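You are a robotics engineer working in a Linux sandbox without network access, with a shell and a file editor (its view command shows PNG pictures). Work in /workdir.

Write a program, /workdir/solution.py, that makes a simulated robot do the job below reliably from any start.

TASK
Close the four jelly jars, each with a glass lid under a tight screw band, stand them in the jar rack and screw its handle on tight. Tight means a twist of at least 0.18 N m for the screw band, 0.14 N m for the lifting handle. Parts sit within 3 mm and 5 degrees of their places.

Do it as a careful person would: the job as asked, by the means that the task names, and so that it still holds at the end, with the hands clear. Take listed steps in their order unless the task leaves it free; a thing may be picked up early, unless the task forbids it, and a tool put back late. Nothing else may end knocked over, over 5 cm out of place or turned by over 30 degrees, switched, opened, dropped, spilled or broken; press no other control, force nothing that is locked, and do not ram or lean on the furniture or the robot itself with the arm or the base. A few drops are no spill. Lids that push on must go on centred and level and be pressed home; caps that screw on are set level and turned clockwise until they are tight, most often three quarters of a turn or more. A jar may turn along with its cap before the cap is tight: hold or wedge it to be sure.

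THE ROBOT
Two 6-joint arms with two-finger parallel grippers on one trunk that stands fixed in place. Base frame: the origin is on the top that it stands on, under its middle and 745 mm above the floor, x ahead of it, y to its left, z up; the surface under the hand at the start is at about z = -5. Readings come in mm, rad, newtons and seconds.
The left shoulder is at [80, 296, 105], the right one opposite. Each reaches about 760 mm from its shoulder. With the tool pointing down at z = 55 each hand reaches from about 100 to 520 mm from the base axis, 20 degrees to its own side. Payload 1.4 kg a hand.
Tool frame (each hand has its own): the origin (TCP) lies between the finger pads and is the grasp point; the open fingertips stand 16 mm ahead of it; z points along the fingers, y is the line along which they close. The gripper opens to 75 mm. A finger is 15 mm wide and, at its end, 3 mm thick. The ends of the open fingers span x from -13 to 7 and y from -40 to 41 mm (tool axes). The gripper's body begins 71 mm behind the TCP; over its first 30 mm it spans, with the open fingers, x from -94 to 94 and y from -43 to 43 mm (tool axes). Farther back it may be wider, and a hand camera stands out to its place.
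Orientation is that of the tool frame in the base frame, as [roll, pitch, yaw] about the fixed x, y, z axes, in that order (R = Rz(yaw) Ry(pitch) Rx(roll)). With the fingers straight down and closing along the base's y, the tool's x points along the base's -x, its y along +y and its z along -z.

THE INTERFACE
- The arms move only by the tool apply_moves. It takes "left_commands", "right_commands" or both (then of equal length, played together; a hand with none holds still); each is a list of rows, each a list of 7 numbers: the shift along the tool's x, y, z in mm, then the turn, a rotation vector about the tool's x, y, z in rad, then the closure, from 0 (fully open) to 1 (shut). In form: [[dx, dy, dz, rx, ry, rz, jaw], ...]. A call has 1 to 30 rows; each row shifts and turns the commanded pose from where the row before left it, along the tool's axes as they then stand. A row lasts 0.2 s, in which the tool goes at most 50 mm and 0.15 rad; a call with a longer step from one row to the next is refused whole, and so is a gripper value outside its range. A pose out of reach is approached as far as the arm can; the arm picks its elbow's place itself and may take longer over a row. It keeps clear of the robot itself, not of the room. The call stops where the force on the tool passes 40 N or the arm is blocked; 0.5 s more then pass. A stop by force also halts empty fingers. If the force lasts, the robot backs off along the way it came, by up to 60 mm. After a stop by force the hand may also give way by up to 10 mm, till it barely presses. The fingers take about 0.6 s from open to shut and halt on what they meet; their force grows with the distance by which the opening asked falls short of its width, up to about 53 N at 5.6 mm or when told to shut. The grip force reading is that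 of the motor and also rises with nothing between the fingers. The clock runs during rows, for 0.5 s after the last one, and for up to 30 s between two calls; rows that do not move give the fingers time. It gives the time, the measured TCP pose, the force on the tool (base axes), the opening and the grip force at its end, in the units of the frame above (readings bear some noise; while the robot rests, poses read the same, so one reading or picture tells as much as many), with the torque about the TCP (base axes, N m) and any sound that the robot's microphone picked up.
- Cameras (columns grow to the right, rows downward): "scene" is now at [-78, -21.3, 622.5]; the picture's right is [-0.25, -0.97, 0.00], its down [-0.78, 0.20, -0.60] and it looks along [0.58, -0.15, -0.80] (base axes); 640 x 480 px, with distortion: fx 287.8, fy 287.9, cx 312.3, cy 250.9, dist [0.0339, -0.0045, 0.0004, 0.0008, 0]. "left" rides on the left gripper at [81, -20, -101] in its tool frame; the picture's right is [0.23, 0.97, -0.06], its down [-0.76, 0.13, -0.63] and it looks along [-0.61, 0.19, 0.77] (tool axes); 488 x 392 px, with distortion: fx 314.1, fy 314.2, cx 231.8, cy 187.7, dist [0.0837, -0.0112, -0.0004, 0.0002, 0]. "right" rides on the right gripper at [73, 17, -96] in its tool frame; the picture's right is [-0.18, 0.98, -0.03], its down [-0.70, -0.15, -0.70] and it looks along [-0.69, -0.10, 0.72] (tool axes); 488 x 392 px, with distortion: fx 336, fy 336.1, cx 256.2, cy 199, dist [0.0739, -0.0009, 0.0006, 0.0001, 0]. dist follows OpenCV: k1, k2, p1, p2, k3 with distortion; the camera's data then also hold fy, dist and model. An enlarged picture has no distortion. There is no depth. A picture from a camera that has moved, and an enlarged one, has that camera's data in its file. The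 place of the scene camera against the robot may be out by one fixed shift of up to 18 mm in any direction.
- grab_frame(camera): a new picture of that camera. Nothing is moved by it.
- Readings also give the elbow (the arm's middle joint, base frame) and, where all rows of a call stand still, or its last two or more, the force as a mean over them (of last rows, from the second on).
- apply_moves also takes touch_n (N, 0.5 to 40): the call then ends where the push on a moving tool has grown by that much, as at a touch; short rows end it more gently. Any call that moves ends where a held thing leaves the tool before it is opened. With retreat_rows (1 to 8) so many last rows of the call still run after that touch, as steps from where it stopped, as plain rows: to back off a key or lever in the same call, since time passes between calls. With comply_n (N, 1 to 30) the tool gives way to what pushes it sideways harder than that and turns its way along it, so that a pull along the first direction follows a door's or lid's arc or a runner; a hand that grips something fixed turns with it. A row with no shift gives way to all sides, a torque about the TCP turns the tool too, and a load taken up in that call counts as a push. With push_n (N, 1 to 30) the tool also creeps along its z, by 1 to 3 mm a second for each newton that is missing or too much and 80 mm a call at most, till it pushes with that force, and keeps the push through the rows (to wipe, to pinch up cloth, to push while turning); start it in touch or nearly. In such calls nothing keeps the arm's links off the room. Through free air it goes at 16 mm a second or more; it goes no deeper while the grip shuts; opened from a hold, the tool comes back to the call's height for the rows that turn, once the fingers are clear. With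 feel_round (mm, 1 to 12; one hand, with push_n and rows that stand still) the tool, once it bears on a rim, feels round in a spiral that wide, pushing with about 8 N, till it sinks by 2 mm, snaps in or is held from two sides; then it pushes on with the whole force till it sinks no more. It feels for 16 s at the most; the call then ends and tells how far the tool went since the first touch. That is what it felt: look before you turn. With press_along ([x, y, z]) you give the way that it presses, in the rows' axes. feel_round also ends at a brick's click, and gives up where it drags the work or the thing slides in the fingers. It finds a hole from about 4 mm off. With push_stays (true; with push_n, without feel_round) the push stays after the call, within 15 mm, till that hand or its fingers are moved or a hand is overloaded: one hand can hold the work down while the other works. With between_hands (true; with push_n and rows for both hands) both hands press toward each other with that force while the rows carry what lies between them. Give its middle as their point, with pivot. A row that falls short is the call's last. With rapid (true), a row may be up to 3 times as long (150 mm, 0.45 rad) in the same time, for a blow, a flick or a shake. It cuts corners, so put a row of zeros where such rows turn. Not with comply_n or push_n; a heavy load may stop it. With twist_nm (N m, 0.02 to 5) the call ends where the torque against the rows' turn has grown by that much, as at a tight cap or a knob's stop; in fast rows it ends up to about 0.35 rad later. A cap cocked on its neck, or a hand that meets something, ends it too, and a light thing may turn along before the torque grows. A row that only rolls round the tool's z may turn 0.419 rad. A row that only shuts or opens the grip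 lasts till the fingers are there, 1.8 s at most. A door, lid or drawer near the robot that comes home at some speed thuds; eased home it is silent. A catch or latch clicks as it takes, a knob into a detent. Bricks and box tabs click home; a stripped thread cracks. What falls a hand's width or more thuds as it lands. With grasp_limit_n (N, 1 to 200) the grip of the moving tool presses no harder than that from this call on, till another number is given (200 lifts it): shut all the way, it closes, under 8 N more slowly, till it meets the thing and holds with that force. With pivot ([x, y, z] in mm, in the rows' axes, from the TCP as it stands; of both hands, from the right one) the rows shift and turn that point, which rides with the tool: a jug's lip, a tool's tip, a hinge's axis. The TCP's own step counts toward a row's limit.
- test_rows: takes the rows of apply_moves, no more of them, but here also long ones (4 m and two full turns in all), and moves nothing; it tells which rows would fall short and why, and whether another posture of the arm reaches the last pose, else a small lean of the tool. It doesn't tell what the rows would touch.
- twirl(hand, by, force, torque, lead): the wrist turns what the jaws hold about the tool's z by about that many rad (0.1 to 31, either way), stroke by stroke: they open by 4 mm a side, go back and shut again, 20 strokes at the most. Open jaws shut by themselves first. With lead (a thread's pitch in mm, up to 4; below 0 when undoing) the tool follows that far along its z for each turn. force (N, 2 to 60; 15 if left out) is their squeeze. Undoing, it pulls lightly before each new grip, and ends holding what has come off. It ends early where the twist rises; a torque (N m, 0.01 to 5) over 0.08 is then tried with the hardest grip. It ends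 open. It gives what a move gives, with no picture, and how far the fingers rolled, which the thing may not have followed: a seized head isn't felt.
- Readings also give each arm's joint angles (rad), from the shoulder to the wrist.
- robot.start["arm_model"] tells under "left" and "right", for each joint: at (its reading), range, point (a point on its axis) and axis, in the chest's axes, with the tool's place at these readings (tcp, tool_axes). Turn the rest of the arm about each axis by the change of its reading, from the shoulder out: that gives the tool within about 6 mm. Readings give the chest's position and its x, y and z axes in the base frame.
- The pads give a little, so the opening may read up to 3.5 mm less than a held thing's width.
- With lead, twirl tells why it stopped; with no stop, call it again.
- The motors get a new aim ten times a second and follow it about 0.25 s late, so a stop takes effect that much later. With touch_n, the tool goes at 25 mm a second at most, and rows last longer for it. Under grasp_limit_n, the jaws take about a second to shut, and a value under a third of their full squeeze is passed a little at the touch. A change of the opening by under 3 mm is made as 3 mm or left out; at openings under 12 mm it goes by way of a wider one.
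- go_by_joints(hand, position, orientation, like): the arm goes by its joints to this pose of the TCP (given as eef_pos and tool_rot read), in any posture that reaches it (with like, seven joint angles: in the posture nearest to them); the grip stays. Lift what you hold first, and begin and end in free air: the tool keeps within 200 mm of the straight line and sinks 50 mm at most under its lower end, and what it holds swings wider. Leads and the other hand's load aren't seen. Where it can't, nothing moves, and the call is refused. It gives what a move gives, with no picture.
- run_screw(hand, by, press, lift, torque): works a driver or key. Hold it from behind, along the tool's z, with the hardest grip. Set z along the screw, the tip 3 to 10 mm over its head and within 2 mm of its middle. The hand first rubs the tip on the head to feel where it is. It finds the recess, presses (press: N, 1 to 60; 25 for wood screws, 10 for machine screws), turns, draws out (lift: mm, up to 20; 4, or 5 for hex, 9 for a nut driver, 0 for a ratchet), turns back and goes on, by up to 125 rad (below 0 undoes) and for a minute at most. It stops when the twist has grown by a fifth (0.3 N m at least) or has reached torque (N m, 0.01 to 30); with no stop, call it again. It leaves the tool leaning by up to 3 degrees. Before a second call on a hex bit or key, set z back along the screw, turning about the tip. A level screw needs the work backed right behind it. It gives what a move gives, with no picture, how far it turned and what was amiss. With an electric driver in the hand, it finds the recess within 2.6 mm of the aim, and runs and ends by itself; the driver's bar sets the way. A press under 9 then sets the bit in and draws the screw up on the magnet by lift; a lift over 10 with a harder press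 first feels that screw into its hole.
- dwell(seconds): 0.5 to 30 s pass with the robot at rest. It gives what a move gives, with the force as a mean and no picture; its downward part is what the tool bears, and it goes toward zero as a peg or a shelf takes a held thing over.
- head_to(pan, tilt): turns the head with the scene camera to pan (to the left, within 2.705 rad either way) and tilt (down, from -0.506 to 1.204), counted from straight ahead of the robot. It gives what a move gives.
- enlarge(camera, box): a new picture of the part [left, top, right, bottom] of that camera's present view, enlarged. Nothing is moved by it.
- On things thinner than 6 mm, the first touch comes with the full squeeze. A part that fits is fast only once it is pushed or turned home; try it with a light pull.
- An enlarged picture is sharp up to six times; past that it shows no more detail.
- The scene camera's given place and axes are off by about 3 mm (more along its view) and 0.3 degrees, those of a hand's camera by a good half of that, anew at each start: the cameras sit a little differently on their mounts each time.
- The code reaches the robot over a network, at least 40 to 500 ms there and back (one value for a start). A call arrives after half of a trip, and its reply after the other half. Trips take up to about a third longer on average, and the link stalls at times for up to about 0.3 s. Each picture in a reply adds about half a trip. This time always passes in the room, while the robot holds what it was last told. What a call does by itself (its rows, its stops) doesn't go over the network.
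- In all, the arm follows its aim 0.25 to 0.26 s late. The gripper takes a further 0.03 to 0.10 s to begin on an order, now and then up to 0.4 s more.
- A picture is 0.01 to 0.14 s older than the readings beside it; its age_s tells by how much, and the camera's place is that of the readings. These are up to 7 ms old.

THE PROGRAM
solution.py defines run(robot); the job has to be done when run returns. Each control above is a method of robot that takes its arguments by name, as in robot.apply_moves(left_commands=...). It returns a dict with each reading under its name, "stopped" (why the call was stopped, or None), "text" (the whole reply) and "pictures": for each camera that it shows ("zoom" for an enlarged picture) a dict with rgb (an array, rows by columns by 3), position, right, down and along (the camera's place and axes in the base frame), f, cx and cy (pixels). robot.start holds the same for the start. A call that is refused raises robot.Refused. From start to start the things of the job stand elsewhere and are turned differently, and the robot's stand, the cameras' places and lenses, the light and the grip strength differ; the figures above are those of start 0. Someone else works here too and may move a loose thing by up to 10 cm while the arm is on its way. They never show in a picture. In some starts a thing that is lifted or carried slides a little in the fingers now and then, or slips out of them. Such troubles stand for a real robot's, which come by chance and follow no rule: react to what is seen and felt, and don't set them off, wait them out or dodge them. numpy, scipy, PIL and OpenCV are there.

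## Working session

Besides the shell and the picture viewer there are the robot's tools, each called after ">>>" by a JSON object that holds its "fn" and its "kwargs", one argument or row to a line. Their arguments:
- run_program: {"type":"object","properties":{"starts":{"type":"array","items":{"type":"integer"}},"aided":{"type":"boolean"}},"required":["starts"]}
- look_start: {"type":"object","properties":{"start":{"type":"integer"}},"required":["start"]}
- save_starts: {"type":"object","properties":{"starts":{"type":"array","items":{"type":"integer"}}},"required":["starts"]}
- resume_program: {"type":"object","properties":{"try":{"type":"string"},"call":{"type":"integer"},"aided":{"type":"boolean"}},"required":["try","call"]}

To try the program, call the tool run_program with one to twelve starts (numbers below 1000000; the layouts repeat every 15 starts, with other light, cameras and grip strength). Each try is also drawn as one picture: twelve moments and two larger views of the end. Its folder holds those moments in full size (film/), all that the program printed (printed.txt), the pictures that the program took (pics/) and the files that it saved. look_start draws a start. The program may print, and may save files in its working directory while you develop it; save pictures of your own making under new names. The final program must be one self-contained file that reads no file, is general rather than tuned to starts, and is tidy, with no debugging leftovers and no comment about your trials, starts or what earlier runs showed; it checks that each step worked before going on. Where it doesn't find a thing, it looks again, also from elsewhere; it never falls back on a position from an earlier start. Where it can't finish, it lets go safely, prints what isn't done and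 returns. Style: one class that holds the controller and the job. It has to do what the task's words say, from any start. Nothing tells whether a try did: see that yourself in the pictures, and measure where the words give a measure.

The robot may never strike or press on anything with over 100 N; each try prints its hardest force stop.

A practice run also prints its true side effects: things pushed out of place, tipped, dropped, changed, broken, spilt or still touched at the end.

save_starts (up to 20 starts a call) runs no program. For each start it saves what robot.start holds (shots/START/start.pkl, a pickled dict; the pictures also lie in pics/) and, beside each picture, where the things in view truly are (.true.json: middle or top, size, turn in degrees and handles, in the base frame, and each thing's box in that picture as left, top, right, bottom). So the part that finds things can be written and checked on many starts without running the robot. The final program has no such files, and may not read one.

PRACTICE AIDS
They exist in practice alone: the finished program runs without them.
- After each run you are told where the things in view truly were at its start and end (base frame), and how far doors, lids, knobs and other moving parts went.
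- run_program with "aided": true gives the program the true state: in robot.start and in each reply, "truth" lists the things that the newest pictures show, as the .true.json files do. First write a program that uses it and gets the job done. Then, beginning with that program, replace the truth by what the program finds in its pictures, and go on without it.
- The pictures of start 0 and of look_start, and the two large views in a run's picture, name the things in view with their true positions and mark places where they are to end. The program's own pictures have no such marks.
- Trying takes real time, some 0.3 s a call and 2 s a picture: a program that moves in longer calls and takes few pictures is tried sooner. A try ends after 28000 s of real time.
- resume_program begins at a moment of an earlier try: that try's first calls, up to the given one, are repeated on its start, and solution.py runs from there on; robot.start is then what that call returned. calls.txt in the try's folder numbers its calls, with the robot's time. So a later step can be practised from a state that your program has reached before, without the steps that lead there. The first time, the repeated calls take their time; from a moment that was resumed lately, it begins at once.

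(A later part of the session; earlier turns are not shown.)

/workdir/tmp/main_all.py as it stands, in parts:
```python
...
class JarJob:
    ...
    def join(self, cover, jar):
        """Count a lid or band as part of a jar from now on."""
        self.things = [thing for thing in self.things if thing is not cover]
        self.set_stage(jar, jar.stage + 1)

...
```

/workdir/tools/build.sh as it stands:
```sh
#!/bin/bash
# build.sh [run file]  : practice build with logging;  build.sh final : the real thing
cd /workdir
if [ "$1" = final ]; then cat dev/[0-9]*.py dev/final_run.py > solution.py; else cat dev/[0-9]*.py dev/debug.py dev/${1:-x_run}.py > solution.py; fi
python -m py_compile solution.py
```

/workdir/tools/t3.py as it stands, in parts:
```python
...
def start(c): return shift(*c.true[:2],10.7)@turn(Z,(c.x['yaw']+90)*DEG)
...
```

```bash
cd /workdir && cat dev/30_cam.py
```

```text
    # ---------------------------------------------------------------- cameras

    @staticmethod
    def lens(picture):
        """A picture with its camera's data; the camera's pose is as the robot gives it."""
        axes = Rotation.from_matrix(np.transpose([picture["right"], picture["down"], picture["along"]]))
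        given = pose_of(axes, picture["position"])
        return SimpleNamespace(
            rgb=picture["rgb"], size=np.array(picture["rgb"].shape[1::-1]), given=given, pose=given,
            focal=np.array([picture["f"], picture.get("fy", picture["f"])]),
            centre=np.array([picture["cx"], picture["cy"]]),
            distortion=np.array(picture.get("dist", np.zeros(5)), float))

    @staticmethod
    def project(view, points):
        local = (points - origin(view.pose)) @ view.pose[:3, :3]
        x, y = np.moveaxis(local[..., :2] / np.maximum(local[..., 2:], 1), -1, 0)
        k1, k2, p1, p2, _ = view.distortion
        r2 = np.minimum(x * x + y * y, 2.5)
        scale = 1 + k1 * r2 + k2 * r2 * r2 + np.clip(2 * (p1 * y + p2 * x), -0.1, 0.1)
        return view.centre + view.focal * np.stack([x * scale + p2 * r2, y * scale + p1 * r2], -1)

    @staticmethod
    def unproject(view, pixels, height):
        """Where the rays through pixels meet the level plane at that height."""
        flat = ((np.asarray(pixels, float) - view.centre) / view.focal).reshape(-1, 1, 2)
        flat = cv2.undistortPoints(flat, np.eye(3), view.distortion)[:, 0]
        rays = np.insert(flat, 2, 1, axis=1) @ view.pose[:3, :3].T
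        return origin(view.pose) + rays * (height - view.pose[Z, 3]) / np.minimum(rays[:, 2:], -1e-3)

    @staticmethod
    def sample(image, pixels):
        pixels = np.clip(pixels, -9, 9999).astype(np.float32)
        return cv2.remap(image, pixels, None, cv2.INTER_LINEAR, borderMode=cv2.BORDER_REPLICATE)

    def place_camera(self, view, arm):
        """Set a view's true world pose from the one given for it, and note what the robot hides in it."""
        if arm:
            view.pose = self.tool(arm, view.given @ inv(arm.given_mount)) @ arm.mount
        else:
            view.pose = shift(z=self.scene_lift) @ view.given
        view.arm = arm
        view.visible = self.unhidden(view)
        return view

    def look(self, arm=None, point=None, radius=None):
        """A picture from a hand's camera or else the head's, enlarged to a ball round a point if one is given."""
        name = arm.name if arm else "scene"
        whole = self.lenses[name]
        if arm:
            whole.given = self.read_pose(name) @ arm.given_mount
        if point is not None:
            pixels = self.project(self.place_camera(whole, arm), point + radius * BALL)
            half = np.clip((np.ptp(pixels, axis=0) / whole.size).max(), 1 / 6, 1) * whole.size / 2
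            middle = np.clip((pixels.min(0) + pixels.max(0)) / 2, half, whole.size - half)
            if half[0] < 0.46 * whole.size[0]:
                box = [int(value) for value in (*(middle - half), *(middle + half))]
                return self.place_camera(self.lens(self.robot.enlarge(camera=name, box=box)["pictures"]["zoom"]), arm)
        view = self.lens(self.robot.grab_frame(camera=name)["pictures"][name])
        whole.given = view.given
        return self.place_camera(view, arm)

    def turn_head(self, pan):
        self.reading = self.robot.head_to(pan=float(pan), tilt=0.95)
        return self.look()

    @staticmethod
    def log_colours(view, blur=0.7):
        return np.log(cv2.GaussianBlur(view.rgb.astype(np.float32), (0, 0), blur) + 8)

    # ---------------------------------------------------------------- the rack as a calibration target

    def plate_holes(self, view, centre):
        """Places of round dark spots, on the level plane through a point near the rack."""
        steps = np.arange(-170, 170, 0.5)
        plane = np.dstack([*np.meshgrid(steps, steps), np.zeros((len(steps),) * 2)]) + centre
        image = np.log(self.sample(view.rgb.mean(2, dtype=np.float32), self.project(view, plane)) + 8)
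        ticks = np.arange(-11, 12) * 0.5
        hole = np.clip(np.hypot(*np.meshgrid(ticks, ticks)) - 2.5, 0, 1).astype(np.float32)
        match = np.pad(cv2.matchTemplate(image, hole, cv2.TM_CCOEFF_NORMED), 11)
        depth = np.pad(cv2.matchTemplate(image, hole, cv2.TM_CCOEFF), 11) / (hole.var() * hole.size)
        i, j = np.nonzero((match == cv2.dilate(match, np.ones((11, 11)))) & (match > 0.72) & (depth > 0.2))
        fine = [self.peak_offset(match[i, j - 1], match[i, j], match[i, j + 1]),
                self.peak_offset(match[i - 1, j], match[i, j], match[i + 1, j])]
        return plane[i, j, :2] + 0.5 * np.transpose(fine)

    @staticmethod
    def peak_offset(before, peak, after):
        return 0.5 * (before - after) / np.minimum(before + after - 2 * peak, -1e-6)

    @staticmethod
    def lattice(spots):
        """The largest set of spots on one square grid, and their whole-number places on it."""
        tree = cKDTree(spots)
        pairs = tree.query_pairs(1.2 * HOLE_PITCH, output_type="ndarray")
        best = (spots[:0], spots[:0])
        if len(pairs) < 12:
            return best
        sides = spots[pairs[:, 0]] - spots[pairs[:, 1]]
        angle = np.angle(np.exp(4j * np.arctan2(sides[:, Y], sides[:, X])).sum()) / 4
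        padded = np.insert(spots, 2, 1, axis=1)
        for seed in np.argsort(-tree.query_ball_point(spots, 2.3 * HOLE_PITCH, return_length=True))[:4]:
            grid = (spots - spots[seed]) @ turn(Z, angle)[:2, :2] / np.median(norm(sides, axis=1))
            for reach in (2.3, 3.5, 5, 7, 10, 15, 15):
                good = (np.abs(grid - grid.round()).max(1) < (0.25 if reach < 10 else 0.12))
                good &= norm(grid, axis=1) < reach
                if good.sum() < 5:
                    break
                warp = cv2.findHomography(spots[good], grid[good].round())[0] if good.sum() > 14 else None
                if warp is None:
                    grid = padded @ np.linalg.lstsq(padded[good], grid[good].round(), rcond=None)[0]
                else:
                    grid = cv2.perspectiveTransform(spots[None], warp)[0]
            if good.sum() > len(best[0]):
                best = (spots[good], grid[good].round())
        return best

    def see_rack(self, view, guess, close=False):
        """World pose of the middle of the rack's plate, turned as near the guess as may be, or None.
        If the guess is likely to be close, a few holes that agree with it will do."""
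        spots, grid = self.lattice(self.plate_holes(view, origin(guess)))
        warp = cv2.findHomography(grid, spots)[0] if len(spots) >= (12 if close else 25) else None
        if warp is None:
            return None
        greenness = self.log_colours(view) @ np.float32([-0.6, 1, -0.4])
        middles = np.array(list(itertools.product(range(-8, 9), repeat=2)))
        rims = []
        for radius in (PLATE_RADIUS - 4, PLATE_RADIUS + 5):
            rim = cv2.perspectiveTransform(circle(radius / HOLE_PITCH, count=60)[:, :2] + middles[:, None], warp)
            rims.append(self.sample(greenness, self.project(view, np.insert(rim, 2, guess[Z, 3], axis=2))))
        squares = ((grid - middles[:, None]) ** 2).sum(-1)
        scores = np.clip((rims[1] - rims[0]) / 0.1, 0, 1).sum(1) - 3 * ((squares > 53) | (squares < 1)).sum(1)
        expected = moved(inv(guess), np.insert(spots, 2, guess[Z, 3], axis=1))
        agreement = np.abs(np.sqrt(squares) * HOLE_PITCH - norm(expected, axis=1)).max(1) < 0.45 * HOLE_PITCH
        scores += 12 * (close & agreement)
        second, first = np.argsort(scores)[-2:]
        if scores[first] < max(8, scores[second] + 3):
            return None
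        holes = np.insert((grid - middles[first]) * HOLE_PITCH, 2, 0, axis=1)
        rays = moved(inv(view.pose), np.insert(spots, 2, guess[Z, 3], axis=1))
        rays = rays[:, :2] / rays[:, 2:]
        _, rotation, position = cv2.solvePnP(holes, rays, np.eye(3), None, flags=cv2.SOLVEPNP_IPPE)
        for _ in range(2):
            misses = norm(cv2.projectPoints(holes, rotation, position, np.eye(3), None)[0][:, 0] - rays, axis=1)
            good = misses <= 2.5 * np.median(misses)
            rotation, position = cv2.solvePnPRefineLM(holes[good], rays[good], np.eye(3), None, rotation, position)
        poses = view.pose @ pose_of(Rotation.from_rotvec(rotation.ravel()), position.ravel()) @ turn(Z, round_angles(4))
        pose = poses[np.argmax(poses[:, :3, X] @ guess[:3, X])]
        return pose if pose[Z, Z] > 0.95 else None

    def viewpoints(self, arm, point, distances, gap):
        """Joint angles from which a hand's camera sees a point ahead of its fingers, and how good each is."""
        count = 30000
        slope, spin = self.random.uniform(0, 1.05, count), self.random.uniform(-np.pi, np.pi, (2, count))
        distance, gaze_angle = self.random.uniform(*distances, count), self.random.uniform(22, 36, count) * DEG
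        gaze = shift_to(point) @ turn(Z, spin[0]) @ turn(Y, slope) @ DOWN @ turn(Z, spin[1]) @ shift(z=-distance)
        poses = gaze @ inv(shift_to(origin(arm.mount)) @ turn(Y, -gaze_angle))
        joints = self.solve(arm, poses)
        fit = (self.joint_room(arm, joints) > 0.08) & (np.abs(joints[:, 4] - np.pi / 2) < 0.55)
        chosen = np.flatnonzero(fit & (poses[:, Z, Z] < -0.6))[:500]
        gaps = self.clearance(arm, joints[chosen], grazing=False)
        chosen = chosen[gaps > np.clip(gaps.max(initial=0) - 10, 20, gap)]
        return joints[chosen], np.cos(slope[chosen]) * distances[0] / distance[chosen]

    def calibrate(self, arm):
        """Find an arm's joint offsets, its base and its camera's mount from views of the rack."""
        tried, sightings, plausible = [], [], True
        while plausible and len(sightings) < 7 and len(tried) < 14:
            joints, merit = self.viewpoints(arm, origin(self.rack), (220, 520), 30 if sightings else 60)
            if not len(joints):
                break
            if tried:
                merit = merit * norm((joints[:, None] - tried) * (1, 1, 1, 1, 2, 1), axis=2).min(1)
            tried.append(joints[np.argmax(merit)])
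            self.travel(arm, tried[-1], margin=35 if sightings else 60)
            view = self.look(arm, origin(self.rack), 125 if sightings else 175)
            seen = self.see_rack(view, self.rack)
            if seen is not None:
                self.colours(view)
                sightings.append((view.given @ inv(arm.given_mount), inv(view.pose) @ seen))
                misses = self.fit_arm(arm, sightings)
                plausible = misses.max() < 30 and apart(self.base(arm), origin(arm.given_foot)) < 45
                if len(sightings) > 3 and misses.max() > 8:
                    del sightings[np.argmax(misses)]
                    self.fit_arm(arm, sightings)
        if not plausible:
            arm.offsets, arm.foot, arm.mount = np.zeros(6), arm.given_foot, arm.given_mount
        self.park(arm)
        arm.calibrated = not self.follow_rack() and plausible and len(sightings) > 3
        if not arm.calibrated:
            raise RuntimeError(f"the {arm.name} camera doesn't find the rack in its place")

    def fit_arm(self, arm, sightings):
        """Fit an arm's errors to sightings of the rack; returns how badly each agrees."""
        read_poses, racks = map(np.array, zip(*sightings))
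        spreads = np.concatenate([np.array([0.5, 0.8, 0.8, 4, 4, 4]) * DEG, [15, 15, 12], [DEG, DEG, 0],
                                  [1.5] * 3, [0.2 * DEG] * 3])

        def misses(values):
            errors = values * spreads
            arm.offsets = errors[:6]
            arm.foot, arm.mount = arm.given_foot @ small_move(errors[6:12]), arm.given_mount @ small_move(errors[12:])
            miss = inv(self.rack) @ self.tool(arm, read_poses) @ arm.mount @ racks
            return np.hstack([origin(miss) / 0.5, rotation_vector(miss) / (0.1 * DEG)])

        fitted = least_squares(lambda values: np.append(misses(values), values), np.zeros(len(spreads)),
                               loss="soft_l1", f_scale=3)
        return norm(misses(fitted.x), axis=1)
```

```bash
cd /workdir && tools/build.sh final && awk 'length>120' solution.py | wc -l && wc solution.py && tail -8 solution.py && python -m pyflakes solution.py 2>&1 | head; grep -n -i "truth\|open(\|start0\|trial" solution.py | head -20; rm -rf tmp/dev_043; cp -r dev tmp/dev_043; cp solution.py tmp/solution_043.py; df -h . | tail -1
```

```text
0
 1791 11477 99142 solution.py
        print(f"Not done: {self.undone()}." if self.undone() else "Four jars closed and racked, handle tight.")

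    def note(self, trouble):
        print("Setback:", trouble)


def run(robot):
    JarJob(robot).work()
python3.13: No module named pyflakes
949:            trial = SimpleNamespace(**vars(thing))
950:            self.set_stage(trial, stage)
951:            fits = [self.measure(view.arm, trial, guess) for guess in self.likely_poses(view, masks, visible, trial)]
954:                pose, score = max((pose, score), self.measure(view.arm, trial, pose), key=lambda fit: fit[1])
1098:        """How much the colour changes at pixels (points x trials x 2), over the step across of each point."""
1114:        trials = np.mgrid[-reach:reach + 1, -reach:reach + 1].reshape(2, -1).T
1116:        strength = self.edge_strength(self.log_colours(view, 0.5 * per_mm), pixels[:, None] + trials * per_mm,
1118:        targets = pixels + trials[np.argmax((strength / (strength + 0.08)).mean(0))] * per_mm
1181:        fits = [self.fit(view, edges, trial, (8, 8, 3, lean, lean, 10 * has_heading), reach, visible)
1182:                for trial in stand @ turns]
/dev/vda        252G   12G   70G  15% /
```

>>> {"fn": "run_program", "kwargs": {
  "starts": [124,125,126,127,128,129,130,131,132,133,134,135],
  "aided": false
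}}

```text
start 124: the program ran to its end; ended at 1785 s after 996 calls; force stops 0; side effects: none; picture: runs/043_start124/film.png
truly, at the start (base frame, mm): jar rack middle [352.0, -196.0, 64.0], turned 81.0 degrees; quince jelly jar middle [167.0, 6.0, 40.0], turned 95.0 degrees; quince jelly jar middle [255.0, 80.0, 40.0], turned -70.0 degrees; glass lid middle [405.0, -698.0, 6.0], turned 39.0 degrees; quince jelly jar middle [194.0, 138.0, 40.0], turned 60.0 degrees; glass lid middle [197.0, -525.0, 6.0], turned -144.0 degrees; quince jelly jar middle [379.0, 42.0, 40.0], turned -95.0 degrees; screw band middle [267.0, -675.0, 9.0], turned -45.0 degrees; screw band middle [400.0, -504.0, 9.0], turned 6.0 degrees; screw band middle [423.0, -416.0, 9.0], turned -167.0 degrees; screw band middle [171.0, -607.0, 9.0], turned -3.0 degrees; lifting handle middle [313.0, 178.0, 9.0], turned -77.0 degrees; water bath pot middle [634.0, 276.0, 90.0], turned -112.0 degrees; leaflet middle [671.0, -186.0, 131.0], turned -82.0 degrees; copper preserving pan middle [682.0, -627.0, 52.0], turned -54.0 degrees
truly, at the end (base frame, mm): jar rack middle [352.0, -197.0, 64.0], turned 81.0 degrees; quince jelly jar middle [296.0, -237.0, 46.0], turned 135.0 degrees; glass lid middle [410.0, -153.0, 88.0], turned 130.0 degrees; quince jelly jar middle [394.0, -254.0, 46.0], turned -172.0 degrees; glass lid middle [393.0, -253.0, 88.0], turned 147.0 degrees; quince jelly jar middle [312.0, -139.0, 46.0], turned 115.0 degrees; glass lid middle [311.0, -139.0, 88.0], turned 107.0 degrees; quince jelly jar middle [410.0, -154.0, 46.0], turned -68.0 degrees; glass lid middle [295.0, -238.0, 88.0], turned 43.0 degrees; screw band middle [296.0, -237.0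, 88.0], turned 48.0 degrees; screw band middle [410.0, -155.0, 88.0], turned 67.0 degrees; screw band middle [394.0, -254.0, 88.0], turned 177.0 degrees; screw band middle [312.0, -139.0, 88.0], turned 137.0 degrees; lifting handle middle [352.0, -197.0, 140.0], turned -69.0 degrees
Setback: a pose is out of the right arm's reach
Setback: a lid doesn't go down into its place
Setback: the right arm was held up: out of reach
Four jars closed and racked, handle tight.

start 125: the program ran to its end; ended at 1897 s after 950 calls; force stops 0; side effects: none; picture: runs/043_start125/film.png
truly, at the start (base frame, mm): jar rack middle [308.0, -217.0, 64.0], turned -109.0 degrees; quince jelly jar middle [230.0, 172.0, 40.0], turned -112.0 degrees; glass lid middle [238.0, -403.0, 6.0], turned -46.0 degrees; quince jelly jar middle [255.0, -37.0, 40.0], turned -77.0 degrees; glass lid middle [326.0, -506.0, 6.0], turned -53.0 degrees; quince jelly jar middle [114.0, -51.0, 40.0], turned 103.0 degrees; glass lid middle [268.0, -721.0, 6.0], turned 59.0 degrees; quince jelly jar middle [366.0, 136.0, 40.0], turned 3.0 degrees; glass lid middle [463.0, -482.0, 6.0], turned -74.0 degrees; screw band middle [550.0, -449.0, 9.0], turned 169.0 degrees; screw band middle [356.0, -423.0, 9.0], turned 163.0 degrees; screw band middle [383.0, -658.0, 9.0], turned 161.0 degrees; lifting handle middle [444.0, -119.0, 10.0], turned -81.0 degrees; water bath pot middle [586.0, 244.0, 90.0], turned -92.0 degrees
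truly, at the end (base frame, mm): jar rack middle [308.0, -217.0, 64.0], turned -109.0 degrees; quince jelly jar middle [276.0, -155.0, 46.0], turned -27.0 degrees; glass lid middle [243.0, -249.0, 88.0], turned -10.0 degrees; quince jelly jar middle [244.0, -249.0, 46.0], turned -72.0 degrees; glass lid middle [277.0, -156.0, 88.0], turned 158.0 degrees; quince jelly jar middle [337.0, -281.0, 46.0], turned 53.0 degrees; glass lid middle [370.0, -187.0, 88.0], turned 154.0 degrees; quince jelly jar middle [371.0, -188.0, 46.0], turned 12.0 degrees; glass lid middle [337.0, -280.0, 88.0], turned -154.0 degrees; screw band middle [337.0, -281.0, 88.0], turned 92.0 degrees; screw band middle [244.0, -249.0, 88.0], turned 103.0 degrees; screw band middle [276.0, -155.0, 88.0], turned 148.0 degrees; screw band middle [371.0, -188.0, 88.0], turned -59.0 degrees; lifting handle middle [308.0, -217.0, 140.0], turned 103.0 degrees
Setback: the right arm came too near the robot
Four jars closed and racked, handle tight.

start 126: the program ran to its end; ended at 1649 s after 940 calls; force stops 1, the hardest at 45 N; side effects: none; picture: runs/043_start126/film.png
truly, at the start (base frame, mm): jar rack middle [265.0, 339.0, 61.0], turned -82.0 degrees; quince jelly jar middle [264.0, 627.0, 37.0], turned -78.0 degrees; glass lid middle [361.0, 69.0, 3.0], turned 171.0 degrees; quince jelly jar middle [50.0, 578.0, 37.0], turned 41.0 degrees; glass lid middle [198.0, -73.0, 3.0], turned -158.0 degrees; quince jelly jar middle [129.0, 814.0, 37.0], turned 171.0 degrees; glass lid middle [296.0, 21.0, 3.0], turned -23.0 degrees; quince jelly jar middle [180.0, 722.0, 37.0], turned -103.0 degrees; glass lid middle [374.0, -64.0, 3.0], turned -37.0 degrees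; screw band middle [118.0, 49.0, 6.0], turned -139.0 degrees; screw band middle [249.0, 131.0, 6.0], turned 44.0 degrees; screw band middle [340.0, 202.0, 6.0], turned -99.0 degrees; screw band middle [117.0, 141.0, 6.0], turned -62.0 degrees; lifting handle middle [248.0, 547.0, 6.0], turned -4.0 degrees; leaflet middle [598.0, 398.0, 128.0], turned -69.0 degrees; copper preserving pan middle [674.0, -55.0, 49.0], turned -62.0 degrees
truly, at the end (base frame, mm): jar rack middle [265.0, 339.0, 61.0], turned -82.0 degrees; quince jelly jar middle [222.0, 283.0, 43.0], turned -31.0 degrees; glass lid middle [319.0, 296.0, 85.0], turned -1.0 degrees; quince jelly jar middle [306.0, 395.0, 43.0], turned 32.0 degrees; glass lid middle [306.0, 396.0, 85.0], turned -31.0 degrees; quince jelly jar middle [320.0, 296.0, 43.0], turned -120.0 degrees; glass lid middle [207.0, 379.0, 85.0], turned -146.0 degrees; quince jelly jar middle [208.0, 380.0, 43.0], turned 17.0 degrees; glass lid middle [222.0, 284.0, 85.0], turned 59.0 degrees; screw band middle [208.0, 380.0, 85.0], turned 46.0 degrees; screw band middle [306.0, 395.0, 85.0], turned 105.0 degrees; screw band middle [222.0, 283.0, 85.0], turned -68.0 degrees; screw band middle [320.0, 296.0, 85.0], turned 106.0 degrees; lifting handle middle [265.0, 339.0, 137.0], turned 101.0 degrees
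Setback: the left arm was held up: stopped in row 4 (left hand): the force on the tool passed its limit at 45 N (the readings are from after the stop); the commanded pose is now the measured one
Four jars closed and racked, handle tight.

start 127: the program ran to its end; ended at 1668 s after 836 calls; force stops 0; side effects: none; picture: runs/043_start127/film.png
truly, at the start (base frame, mm): jar rack middle [350.0, 220.0, 60.0], turned -85.0 degrees; quince jelly jar middle [335.0, 652.0, 36.0], turned -151.0 degrees; glass lid middle [342.0, -238.0, 2.0], turned -24.0 degrees; quince jelly jar middle [198.0, 418.0, 36.0], turned -9.0 degrees; glass lid middle [363.0, 68.0, 2.0], turned 120.0 degrees; quince jelly jar middle [552.0, 522.0, 36.0], turned -138.0 degrees; glass lid middle [428.0, -33.0, 2.0], turned -74.0 degrees; quince jelly jar middle [481.0, 450.0, 36.0], turned -107.0 degrees; glass lid middle [183.0, 159.0, 2.0], turned -33.0 degrees; screw band middle [147.0, 67.0, 5.0], turned 51.0 degrees; screw band middle [277.0, -103.0, 5.0], turned -7.0 degrees; screw band middle [460.0, 56.0, 5.0], turned -6.0 degrees; screw band middle [91.0, -74.0, 5.0], turned 57.0 degrees; lifting handle middle [284.0, 442.0, 5.0], turned -95.0 degrees; copper preserving pan middle [558.0, -220.0, 48.0], turned -111.0 degrees
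truly, at the end (base frame, mm): jar rack middle [350.0, 220.0, 60.0], turned -86.0 degrees; quince jelly jar middle [403.0, 173.0, 42.0], turned -159.0 degrees; glass lid middle [405.0, 172.0, 84.0], turned -144.0 degrees; quince jelly jar middle [304.0, 165.0, 42.0], turned -60.0 degrees; glass lid middle [305.0, 166.0, 84.0], turned -170.0 degrees; quince jelly jar middle [296.0, 264.0, 42.0], turned 161.0 degrees; glass lid middle [295.0, 265.0, 84.0], turned -73.0 degrees; quince jelly jar middle [396.0, 272.0, 42.0], turned -48.0 degrees; glass lid middle [396.0, 274.0, 84.0], turned 46.0 degrees; screw band middle [403.0, 173.0, 84.0], turned -128.0 degrees; screw band middle [304.0, 165.0, 84.0], turned -66.0 degrees; screw band middle [396.0, 272.0, 84.0], turned 119.0 degrees; screw band middle [296.0, 264.0, 84.0], turned 20.0 degrees; lifting handle middle [350.0, 220.0, 136.0], turned 82.0 degrees
Setback: a band or something near it isn't where it was
Setback: a pose is out of the left arm's reach
Setback: there is no free way for the right arm
Four jars closed and racked, handle tight.

start 128: the program ran to its end; ended at 1637 s after 844 calls; force stops 0; side effects: none; picture: runs/043_start128/film.png
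truly, at the start (base frame, mm): jar rack middle [368.0, 201.0, 57.0], turned -23.0 degrees; quince jelly jar middle [213.0, 293.0, 33.0], turned 47.0 degrees; glass lid middle [98.0, -16.0, -1.0], turned -16.0 degrees; quince jelly jar middle [350.0, 460.0, 33.0], turned 27.0 degrees; glass lid middle [158.0, -290.0, -1.0], turned 170.0 degrees; quince jelly jar middle [152.0, 69.0, 33.0], turned -168.0 degrees; glass lid middle [235.0, -64.0, -1.0], turned 160.0 degrees; quince jelly jar middle [210.0, 534.0, 33.0], turned 67.0 degrees; glass lid middle [45.0, -130.0, -1.0], turned -133.0 degrees; screw band middle [360.0, 41.0, 2.0], turned -106.0 degrees; screw band middle [364.0, -89.0, 2.0], turned 134.0 degrees; screw band middle [299.0, -173.0, 2.0], turned -171.0 degrees; screw band middle [250.0, 11.0, 2.0], turned -34.0 degrees; lifting handle middle [482.0, 341.0, 2.0], turned -91.0 degrees; copper preserving pan middle [519.0, -278.0, 45.0], turned -49.0 degrees; leaflet middle [629.0, 130.0, 124.0], turned -89.0 degrees
truly, at the end (base frame, mm): jar rack middle [368.0, 200.0, 57.0], turned -23.0 degrees; quince jelly jar middle [342.0, 264.0, 39.0], turned 60.0 degrees; glass lid middle [342.0, 266.0, 81.0], turned -124.0 degrees; quince jelly jar middle [435.0, 226.0, 39.0], turned -161.0 degrees; glass lid middle [302.0, 174.0, 81.0], turned -22.0 degrees; quince jelly jar middle [394.0, 136.0, 39.0], turned -63.0 degrees; glass lid middle [395.0, 137.0, 81.0], turned -134.0 degrees; quince jelly jar middle [302.0, 175.0, 39.0], turned 118.0 degrees; glass lid middle [435.0, 225.0, 81.0], turned -158.0 degrees; screw band middle [342.0, 264.0, 81.0], turned -92.0 degrees; screw band middle [435.0, 226.0, 81.0], turned 20.0 degrees; screw band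 middle [302.0, 175.0, 81.0], turned -90.0 degrees; screw band middle [394.0, 136.0, 81.0], turned -4.0 degrees; lifting handle middle [368.0, 200.0, 133.0], turned 70.0 degrees
Four jars closed and racked, handle tight.

start 129: the program ran to its end; ended at 1691 s after 995 calls; force stops 0; side effects: none; picture: runs/043_start129/film.png
truly, at the start (base frame, mm): jar rack middle [259.0, -221.0, 64.0], turned -101.0 degrees; quince jelly jar middle [151.0, 129.0, 39.0], turned -8.0 degrees; quince jelly jar middle [133.0, -25.0, 39.0], turned 144.0 degrees; glass lid middle [203.0, -765.0, 6.0], turned 74.0 degrees; quince jelly jar middle [268.0, 43.0, 39.0], turned 140.0 degrees; glass lid middle [211.0, -410.0, 6.0], turned 133.0 degrees; quince jelly jar middle [416.0, 39.0, 39.0], turned -150.0 degrees; glass lid middle [410.0, -465.0, 6.0], turned 62.0 degrees; screw band middle [17.0, -450.0, 9.0], turned 119.0 degrees; screw band middle [47.0, -584.0, 9.0], turned 141.0 degrees; screw band middle [281.0, -763.0, 9.0], turned 145.0 degrees; screw band middle [320.0, -425.0, 9.0], turned 1.0 degrees; lifting handle middle [443.0, -91.0, 9.0], turned 30.0 degrees; leaflet middle [591.0, -276.0, 131.0], turned -98.0 degrees; water bath pot middle [589.0, 162.0, 89.0], turned -77.0 degrees
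truly, at the end (base frame, mm): jar rack middle [259.0, -221.0, 64.0], turned -101.0 degrees; quince jelly jar middle [298.0, -282.0, 45.0], turned -15.0 degrees; glass lid middle [200.0, -260.0, 88.0], turned -26.0 degrees; quince jelly jar middle [200.0, -261.0, 45.0], turned 2.0 degrees; glass lid middle [296.0, -282.0, 88.0], turned 123.0 degrees; quince jelly jar middle [221.0, -163.0, 45.0], turned -24.0 degrees; glass lid middle [220.0, -164.0, 88.0], turned 87.0 degrees; quince jelly jar middle [318.0, -183.0, 45.0], turned -144.0 degrees; glass lid middle [317.0, -182.0, 88.0], turned 76.0 degrees; screw band middle [298.0, -282.0, 88.0], turned -102.0 degrees; screw band middle [200.0, -261.0, 88.0], turned -54.0 degrees; screw band middle [318.0, -183.0, 88.0], turned 149.0 degrees; screw band middle [221.0, -163.0, 88.0], turned 152.0 degrees; lifting handle middle [259.0, -221.0, 139.0], turned 110.0 degrees
Setback: there is no free way for the right arm
Four jars closed and racked, handle tight.

start 130: the program ran to its end; ended at 1570 s after 847 calls; force stops 0; side effects: none; picture: runs/043_start130/film.png
truly, at the start (base frame, mm): jar rack middle [286.0, 326.0, 60.0], turned -118.0 degrees; quince jelly jar middle [152.0, 477.0, 36.0], turned 168.0 degrees; glass lid middle [327.0, -150.0, 2.0], turned -37.0 degrees; quince jelly jar middle [304.0, 588.0, 36.0], turned -77.0 degrees; glass lid middle [279.0, -194.0, 2.0], turned -170.0 degrees; quince jelly jar middle [376.0, 495.0, 36.0], turned -18.0 degrees; glass lid middle [381.0, -82.0, 2.0], turned -146.0 degrees; glass lid middle [273.0, 67.0, 2.0], turned -25.0 degrees; screw band middle [82.0, 107.0, 5.0], turned -106.0 degrees; screw band middle [470.0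, 69.0, 5.0], turned -57.0 degrees; screw band middle [462.0, 224.0, 5.0], turned -20.0 degrees; screw band middle [386.0, 99.0, 5.0], turned -85.0 degrees; lifting handle middle [186.0, 632.0, 6.0], turned 0.0 degrees; copper preserving pan middle [565.0, -167.0, 48.0], turned -52.0 degrees; leaflet middle [632.0, 255.0, 128.0], turned -86.0 degrees
truly, at the end (base frame, mm): jar rack middle [286.0, 326.0, 60.0], turned -119.0 degrees; quince jelly jar middle [353.0, 346.0, 42.0], turned -153.0 degrees; glass lid middle [306.0, 258.0, 84.0], turned -43.0 degrees; quince jelly jar middle [305.0, 258.0, 42.0], turned -142.0 degrees; glass lid middle [264.0, 394.0, 84.0], turned 83.0 degrees; quince jelly jar middle [265.0, 394.0, 42.0], turned 97.0 degrees; glass lid middle [219.0, 308.0, 84.0], turned -41.0 degrees; quince jelly jar middle [218.0, 308.0, 42.0], turned 8.0 degrees; glass lid middle [353.0, 347.0, 84.0], turned 113.0 degrees; screw band middle [265.0, 394.0, 84.0], turned -43.0 degrees; screw band middle [218.0, 308.0, 84.0], turned 2.0 degrees; screw band middle [305.0, 258.0, 84.0], turned 25.0 degrees; screw band middle [353.0, 346.0, 84.0], turned -36.0 degrees; lifting handle middle [286.0, 326.0, 136.0], turned 91.0 degrees
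Four jars closed and racked, handle tight.

start 131: the program ran to its end; ended at 1668 s after 957 calls; force stops 0; side effects: none; picture: runs/043_start131/film.png
truly, at the start (base frame, mm): jar rack middle [277.0, -229.0, 63.0], turned -101.0 degrees; quince jelly jar middle [71.0, -105.0, 38.0], turned -102.0 degrees; glass lid middle [453.0, -466.0, 5.0], turned -166.0 degrees; quince jelly jar middle [149.0, -41.0, 38.0], turned 3.0 degrees; glass lid middle [237.0, -464.0, 5.0], turned -122.0 degrees; quince jelly jar middle [330.0, -51.0, 38.0], turned -33.0 degrees; glass lid middle [264.0, -605.0, 5.0], turned -177.0 degrees; quince jelly jar middle [390.0, 80.0, 38.0], turned 51.0 degrees; glass lid middle [352.0, -415.0, 5.0], turned -57.0 degrees; screw band middle [48.0, -647.0, 8.0], turned -65.0 degrees; screw band middle [148.0, -657.0, 8.0], turned 161.0 degrees; screw band middle [86.0, -529.0, 8.0], turned 20.0 degrees; screw band middle [201.0, -544.0, 8.0], turned -166.0 degrees; lifting handle middle [368.0, 171.0, 8.0], turned -7.0 degrees; leaflet middle [603.0, -146.0, 130.0], turned -85.0 degrees; water bath pot middle [544.0, 261.0, 89.0], turned -93.0 degrees
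truly, at the end (base frame, mm): jar rack middle [277.0, -229.0, 63.0], turned -101.0 degrees; quince jelly jar middle [218.0, -267.0, 44.0], turned 94.0 degrees; glass lid middle [315.0, -287.0, 87.0], turned -52.0 degrees; quince jelly jar middle [238.0, -171.0, 44.0], turned 70.0 degrees; glass lid middle [336.0, -192.0, 87.0], turned 2.0 degrees; quince jelly jar middle [336.0, -191.0, 44.0], turned 3.0 degrees; glass lid middle [219.0, -268.0, 87.0], turned -175.0 degrees; quince jelly jar middle [316.0, -288.0, 44.0], turned 60.0 degrees; glass lid middle [237.0, -171.0, 87.0], turned 114.0 degrees; screw band middle [218.0, -267.0, 87.0], turned -139.0 degrees; screw band middle [336.0, -191.0, 87.0], turned -111.0 degrees; screw band middle [316.0, -288.0, 87.0], turned 121.0 degrees; screw band middle [238.0, -171.0, 87.0], turned -26.0 degrees; lifting handle middle [277.0, -229.0, 139.0], turned 112.0 degrees
Setback: a jar or something near it isn't where it was
Setback: there is no free way for the right arm
Setback: there is no free way for the right arm
Setback: there is no free way for the right arm
Four jars closed and racked, handle tight.

start 132: the program ran to its end; ended at 1799 s after 904 calls; force stops 0; side effects: none; picture: runs/043_start132/film.png
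truly, at the start (base frame, mm): jar rack middle [385.0, 250.0, 56.0], turned -104.0 degrees; quince jelly jar middle [140.0, 425.0, 31.0], turned 40.0 degrees; glass lid middle [398.0, 83.0, -2.0], turned -91.0 degrees; quince jelly jar middle [467.0, 599.0, 31.0], turned 115.0 degrees; glass lid middle [195.0, 93.0, -2.0], turned -153.0 degrees; quince jelly jar middle [226.0, 493.0, 31.0], turned 91.0 degrees; glass lid middle [147.0, 234.0, -2.0], turned 34.0 degrees; quince jelly jar middle [535.0, 483.0, 31.0], turned 63.0 degrees; glass lid middle [294.0, -222.0, -2.0], turned 56.0 degrees; screw band middle [364.0, -51.0, 1.0], turned -98.0 degrees; screw band middle [161.0, -34.0, 1.0], turned 173.0 degrees; screw band middle [325.0, 71.0, 1.0], turned 144.0 degrees; screw band middle [391.0, 16.0, 1.0], turned -87.0 degrees; lifting handle middle [512.0, 405.0, 1.0], turned -21.0 degrees; copper preserving pan middle [599.0, -252.0, 43.0], turned -101.0 degrees; leaflet middle [697.0, 270.0, 123.0], turned -88.0 degrees
truly, at the end (base frame, mm): jar rack middle [315.0, 317.0, 56.0], turned -105.0 degrees; quince jelly jar middle [349.0, 256.0, 37.0], turned 144.0 degrees; glass lid middle [255.0, 280.0, 80.0], turned 105.0 degrees; quince jelly jar middle [376.0, 351.0, 37.0], turned 179.0 degrees; glass lid middle [278.0, 377.0, 80.0], turned 21.0 degrees; quince jelly jar middle [279.0, 377.0, 37.0], turned -171.0 degrees; glass lid middle [348.0, 257.0, 80.0], turned -149.0 degrees; quince jelly jar middle [254.0, 282.0, 37.0], turned -73.0 degrees; glass lid middle [376.0, 353.0, 80.0], turned -76.0 degrees; screw band middle [349.0, 256.0, 80.0], turned 68.0 degrees; screw band middle [279.0, 377.0, 80.0], turned -31.0 degrees; screw band middle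 [254.0, 282.0, 80.0], turned -68.0 degrees; screw band middle [376.0, 351.0, 80.0], turned 40.0 degrees; lifting handle middle [315.0, 317.0, 131.0], turned 93.0 degrees
Setback: the left camera doesn't find the rack in its place
Four jars closed and racked, handle tight.

start 133: the program ran to its end; ended at 1922 s after 1012 calls; force stops 0; side effects: none; picture: runs/043_start133/film.png
truly, at the start (base frame, mm): jar rack middle [257.0, -298.0, 60.0], turned -108.0 degrees; quince jelly jar middle [43.0, -103.0, 36.0], turned -60.0 degrees; glass lid middle [179.0, -521.0, 2.0], turned 114.0 degrees; quince jelly jar middle [147.0, -15.0, 36.0], turned -103.0 degrees; glass lid middle [249.0, -646.0, 2.0], turned 172.0 degrees; quince jelly jar middle [395.0, -103.0, 36.0], turned -120.0 degrees; glass lid middle [135.0, -641.0, 2.0], turned -89.0 degrees; quince jelly jar middle [366.0, 84.0, 36.0], turned 54.0 degrees; glass lid middle [162.0, -815.0, 2.0], turned 64.0 degrees; screw band middle [36.0, -587.0, 5.0], turned -122.0 degrees; screw band middle [80.0, -530.0, 5.0], turned -110.0 degrees; screw band middle [427.0, -523.0, 5.0], turned 111.0 degrees; screw band middle [257.0, -532.0, 5.0], turned 121.0 degrees; lifting handle middle [279.0, -3.0, 5.0], turned 2.0 degrees; leaflet middle [591.0, -415.0, 127.0], turned -96.0 degrees; water bath pot middle [554.0, 195.0, 86.0], turned -81.0 degrees
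truly, at the end (base frame, mm): jar rack middle [257.0, -299.0, 60.0], turned -108.0 degrees; quince jelly jar middle [289.0, -362.0, 42.0], turned -151.0 degrees; glass lid middle [318.0, -267.0, 84.0], turned -96.0 degrees; quince jelly jar middle [195.0, -331.0, 42.0], turned -65.0 degrees; glass lid middle [195.0, -332.0, 84.0], turned -14.0 degrees; quince jelly jar middle [226.0, -236.0, 42.0], turned 48.0 degrees; glass lid middle [225.0, -237.0, 84.0], turned -175.0 degrees; quince jelly jar middle [319.0, -267.0, 42.0], turned 120.0 degrees; glass lid middle [290.0, -362.0, 84.0], turned 46.0 degrees; screw band middle [226.0, -236.0, 84.0], turned 103.0 degrees; screw band middle [319.0, -267.0, 84.0], turned 9.0 degrees; screw band middle [289.0, -362.0, 84.0], turned 41.0 degrees; screw band middle [195.0, -331.0, 84.0], turned -150.0 degrees; lifting handle middle [257.0, -299.0, 136.0], turned 90.0 degrees
Setback: a lid doesn't go down into its place
Four jars closed and racked, handle tight.

start 134: the program ran to its end; ended at 1716 s after 905 calls; force stops 0; side effects: none; picture: runs/043_start134/film.png
truly, at the start (base frame, mm): jar rack middle [290.0, 73.0, 62.0], turned -72.0 degrees; quince jelly jar middle [151.0, 363.0, 37.0], turned -78.0 degrees; glass lid middle [200.0, -179.0, 4.0], turned -89.0 degrees; quince jelly jar middle [263.0, 400.0, 37.0], turned -17.0 degrees; glass lid middle [324.0, -104.0, 4.0], turned 97.0 degrees; quince jelly jar middle [295.0, 252.0, 37.0], turned 81.0 degrees; glass lid middle [137.0, -153.0, 4.0], turned 62.0 degrees; quince jelly jar middle [423.0, 372.0, 37.0], turned 8.0 degrees; glass lid middle [244.0, -82.0, 4.0], turned 174.0 degrees; screw band middle [445.0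, -404.0, 7.0], turned 107.0 degrees; screw band middle [146.0, -240.0, 7.0], turned 157.0 degrees; screw band middle [405.0, -97.0, 7.0], turned -3.0 degrees; screw band middle [423.0, -251.0, 7.0], turned -156.0 degrees; lifting handle middle [329.0, 544.0, 7.0], turned -138.0 degrees; copper preserving pan middle [682.0, -361.0, 49.0], turned -65.0 degrees; water bath pot middle [591.0, 569.0, 87.0], turned -95.0 degrees
truly, at the end (base frame, mm): jar rack middle [290.0, 74.0, 62.0], turned -73.0 degrees; quince jelly jar middle [351.0, 39.0, 43.0], turned 144.0 degrees; glass lid middle [228.0, 107.0, 85.0], turned -63.0 degrees; quince jelly jar middle [257.0, 12.0, 43.0], turned -27.0 degrees; glass lid middle [321.0, 137.0, 85.0], turned -151.0 degrees; quince jelly jar middle [322.0, 136.0, 43.0], turned -154.0 degrees; glass lid middle [256.0, 11.0, 85.0], turned 92.0 degrees; quince jelly jar middle [229.0, 107.0, 43.0], turned 8.0 degrees; glass lid middle [351.0, 38.0, 86.0], turned -73.0 degrees; screw band middle [229.0, 107.0, 85.0], turned -142.0 degrees; screw band middle [257.0, 12.0, 85.0], turned -146.0 degrees; screw band middle [322.0, 136.0, 86.0], turned 17.0 degrees; screw band middle [351.0, 39.0, 85.0], turned -92.0 degrees; lifting handle middle [290.0, 74.0, 137.0], turned 46.0 degrees
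Setback: a lid or something near it isn't where it was
Setback: there is no room for a jar
Four jars closed and racked, handle tight.

start 135: the program ran to its end; ended at 1791 s after 962 calls; force stops 0; side effects: none; picture: runs/043_start135/film.png
truly, at the start (base frame, mm): jar rack middle [447.0, -74.0, 61.0], turned -172.0 degrees; quince jelly jar middle [142.0, 66.0, 36.0], turned 87.0 degrees; glass lid middle [353.0, -416.0, 3.0], turned 149.0 degrees; quince jelly jar middle [287.0, 300.0, 36.0], turned 55.0 degrees; glass lid middle [230.0, -310.0, 3.0], turned 105.0 degrees; quince jelly jar middle [329.0, 136.0, 36.0], turned 91.0 degrees; glass lid middle [377.0, -294.0, 3.0], turned 153.0 degrees; quince jelly jar middle [442.0, 168.0, 36.0], turned -85.0 degrees; glass lid middle [449.0, -285.0, 3.0], turned 56.0 degrees; screw band middle [265.0, -386.0, 6.0], turned 91.0 degrees; screw band middle [214.0, -580.0, 6.0], turned 139.0 degrees; screw band middle [472.0, -507.0, 6.0], turned 27.0 degrees; screw band middle [255.0, -179.0, 6.0], turned -175.0 degrees; lifting handle middle [214.0, 234.0, 6.0], turned -174.0 degrees; water bath pot middle [529.0, 426.0, 86.0], turned -94.0 degrees; copper preserving pan middle [716.0, -411.0, 48.0], turned -120.0 degrees
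truly, at the end (base frame, mm): jar rack middle [396.0, -137.0, 61.0], turned -172.0 degrees; quince jelly jar middle [453.0, -180.0, 42.0], turned 65.0 degrees; glass lid middle [451.0, -180.0, 84.0], turned 149.0 degrees; quince jelly jar middle [353.0, -192.0, 42.0], turned 84.0 degrees; glass lid middle [439.0, -81.0, 84.0], turned -110.0 degrees; quince jelly jar middle [341.0, -93.0, 42.0], turned -159.0 degrees; glass lid middle [340.0, -94.0, 84.0], turned -109.0 degrees; quince jelly jar middle [438.0, -80.0, 42.0], turned -47.0 degrees; glass lid middle [354.0, -192.0, 85.0], turned -142.0 degrees; screw band middle [353.0, -192.0, 84.0], turned 76.0 degrees; screw band middle [453.0, -180.0, 84.0], turned -169.0 degrees; screw band middle [438.0, -80.0, 84.0], turned 133.0 degrees; screw band middle [341.0, -93.0, 84.0], turned -77.0 degrees; lifting handle middle [396.0, -137.0, 136.0], turned -65.0 degrees
Setback: the left camera doesn't find the rack in its place
Setback: a jar or something near it isn't where it was
Setback: the right arm was held up: stopped in row 6 (right hand): the held thing left the tool; the commanded pose is now the measured one
Setback: the right arm was held up: stopped in row 6 (right hand): the held thing left the tool; the commanded pose is now the measured one
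Four jars closed and racked, handle tight.
```

```bash
cd /workdir; ls runs/043_start126 runs/043_start126/film; ls runs/043_start126/pics | wc -l; head -5 runs/043_start126/calls.txt; grep -n -i "stop\|force\|left the" runs/043_start126/calls.txt | grep -v "torque" | head; grep -n -i "left the" runs/043_start135/calls.txt | head
```

```text
runs/043_start126:
calls.txt
film
film.png
pics
printed.txt
solution.py

runs/043_start126/film:
00_0s.png
01_64s.png
02_251s.png
03_472s.png
04_793s.png
05_925s.png
06_1149s.png
07_1280s.png
08_1407s.png
09_1493s.png
10_1607s.png
11_1649s.png
536
1 1.9 s head_to
2 2.0 s grab_frame
3 4.0 s head_to
4 4.1 s grab_frame
5 8.4 s apply_moves
```

View /workdir/runs/043_start126/film.png

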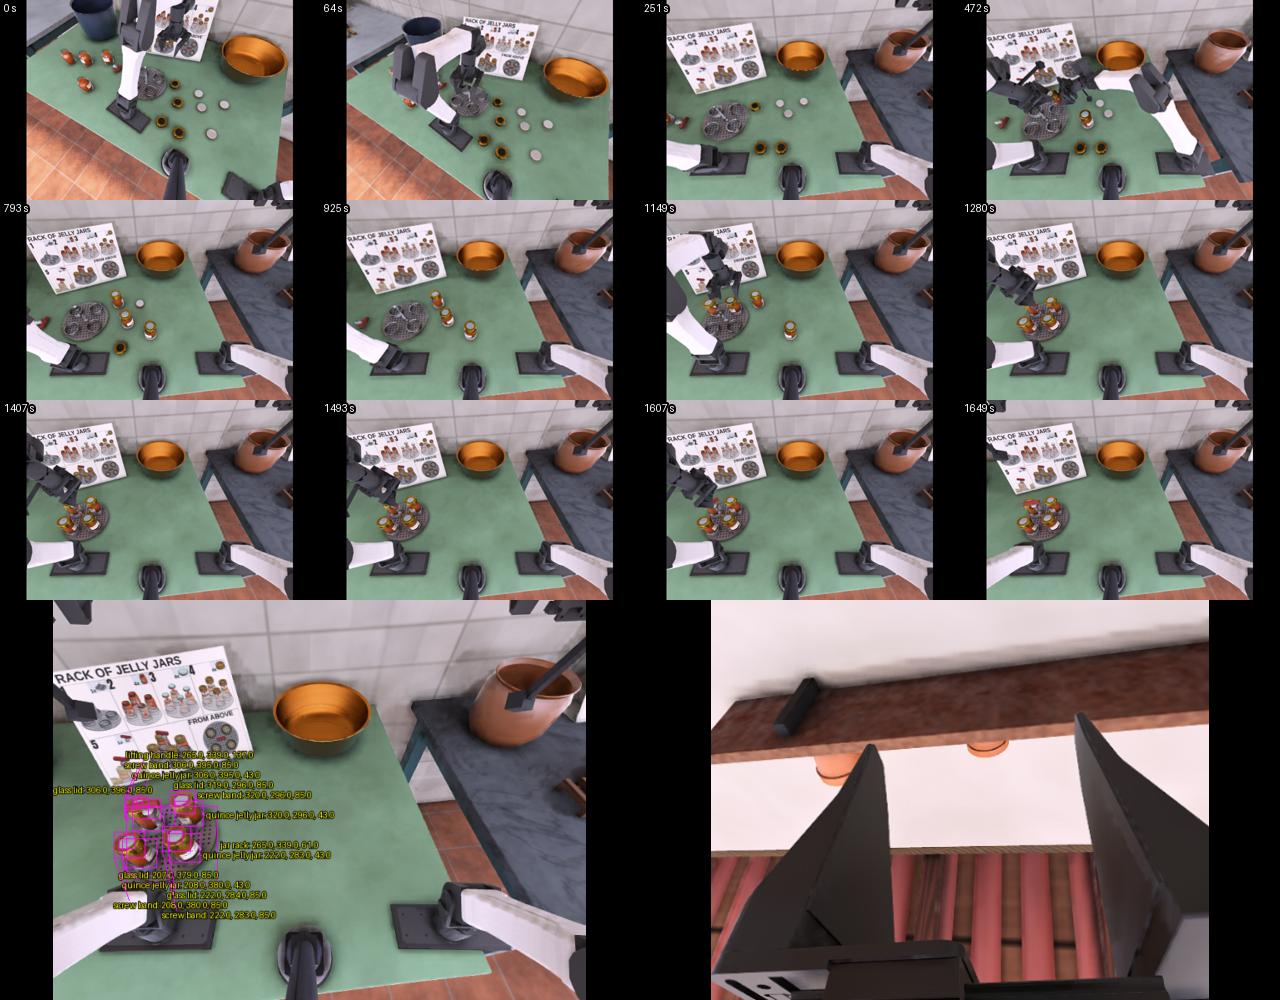

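```bash
cd /workdir && cat > tools/recs.py <<'E'
import sys,re
for r in sys.argv[1:]:
    C=[l.split() for l in open(f'/workdir/runs/{r}/calls.txt')]
    s=''.join({'head_to':'H','grab_frame':'g','enlarge':'e','apply_moves':'m','test_rows':'t'}.get(c[3],'?') for c in C)
    print(r)
    for m in re.finditer(r'Hge+(Hge*){4}',s):
        i=m.start(); print('  recover at',C[i][0],C[i][1], s[max(0,i-45):i],'|',s[i:m.end()])
E
python tools/recs.py 043_start126 043_start135 043_start124 043_start133 043_start131; sed -n 300,310p runs/043_start126/calls.txt; ls runs/043_start126/pics | head -8
```

```text
043_start126
  recover at 89 130.6 eHgHgeeeemgmemmemememgmemHgemgmmememememmemem | HgeHgHgeHgHgeee
  recover at 475 865.7 gmegmmmmmmegemmmmmemmegemmmmemmmegHgmegmmmmmm | HgeHgHgHgHg
043_start135
  recover at 248 470.4 mmmmmmmmemmmmHgmegmmmmmmmmmemmmmHgmegeeeeemmm | HgeHgHgHgHg
  recover at 561 1115.9 mmmmmmmemmmmHgmmegmmmmmmmemmmmHgmmegmmmmmmmmm | HgeHgeeeeHgHgHg
  recover at 610 1189.8 geeeeHgHgHgmegmmmmmmmgemmmmemmHgmegmmmmmmmmmm | HgeHgeeeeHgHgHg
043_start124
  recover at 95 150.6 eeeeHgHgemgmmgmgmgmemgmemHgemgmmgmgmememmemgm | HgeHgeeeHgeeeHgeHge
  recover at 343 657.9 memmmmemmemmmmmmmmmmmmmmmmmmmmmmemmmmHgmegmmm | HgeHgHgHgHg
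  recover at 563 998.7 memmegemmmemmegemmmmmmemmegemmmmmemmmmemmmmmm | HgeHgHgHgHg
  recover at 972 1751.1 mmmHgmegmmmmmmmHgmmegmmmmmmmmHgmegmmmmmmmmmmm | HgeHgHgHgHg
043_start133
  recover at 91 152.6 geeeeeHgeemgmmemgmemgmememHgemgmmgmememememgm | HgeHgeHgeeHgeHgee
  recover at 534 1006.7 mmemmegemmmmemmegemmmmemmegemmmmmemmmmemmmmmm | HgeHgHgHgHg
043_start131
  recover at 92 145.9 eeeHgeHgmgmmemgmememgmemHgemgmmgmmemememgmmem | HgeHgeHgeHgHg
  recover at 305 562.9 mmmmmmmmmemmmmHgmegmmmmmmmemmmmHgmmegeeeeemmm | HgeHgHgHgHg
  recover at 623 1145.1 mmHgmegmmmmmmmmeemmmmemmHgmegmmmmmmmmmemmmmmm | HgeHgHgHgHg
  recover at 651 1185.5 gmmmmmmmmmemmmmmmHgeHgHgHgHgmegmmmmmmmemmmmmm | HgeHgHgHgHg
  recover at 679 1227.5 megmmmmmmmemmmmmmHgeHgHgHgHgmegmmmmmmmemmmmmm | HgeHgHgHgHg
300 549.4 s apply_moves
301 550.6 s apply_moves
302 551.8 s apply_moves
303 553.0 s apply_moves
304 554.6 s apply_moves
305 556.0 s apply_moves
306 558.0 s apply_moves
307 558.1 s enlarge
308 559.5 s apply_moves
309 562.9 s apply_moves
310 564.9 s apply_moves
000_left.json
000_left.png
000_right.json
000_right.png
000_scene.json
000_scene.png
002_scene.json
002_scene.png
```

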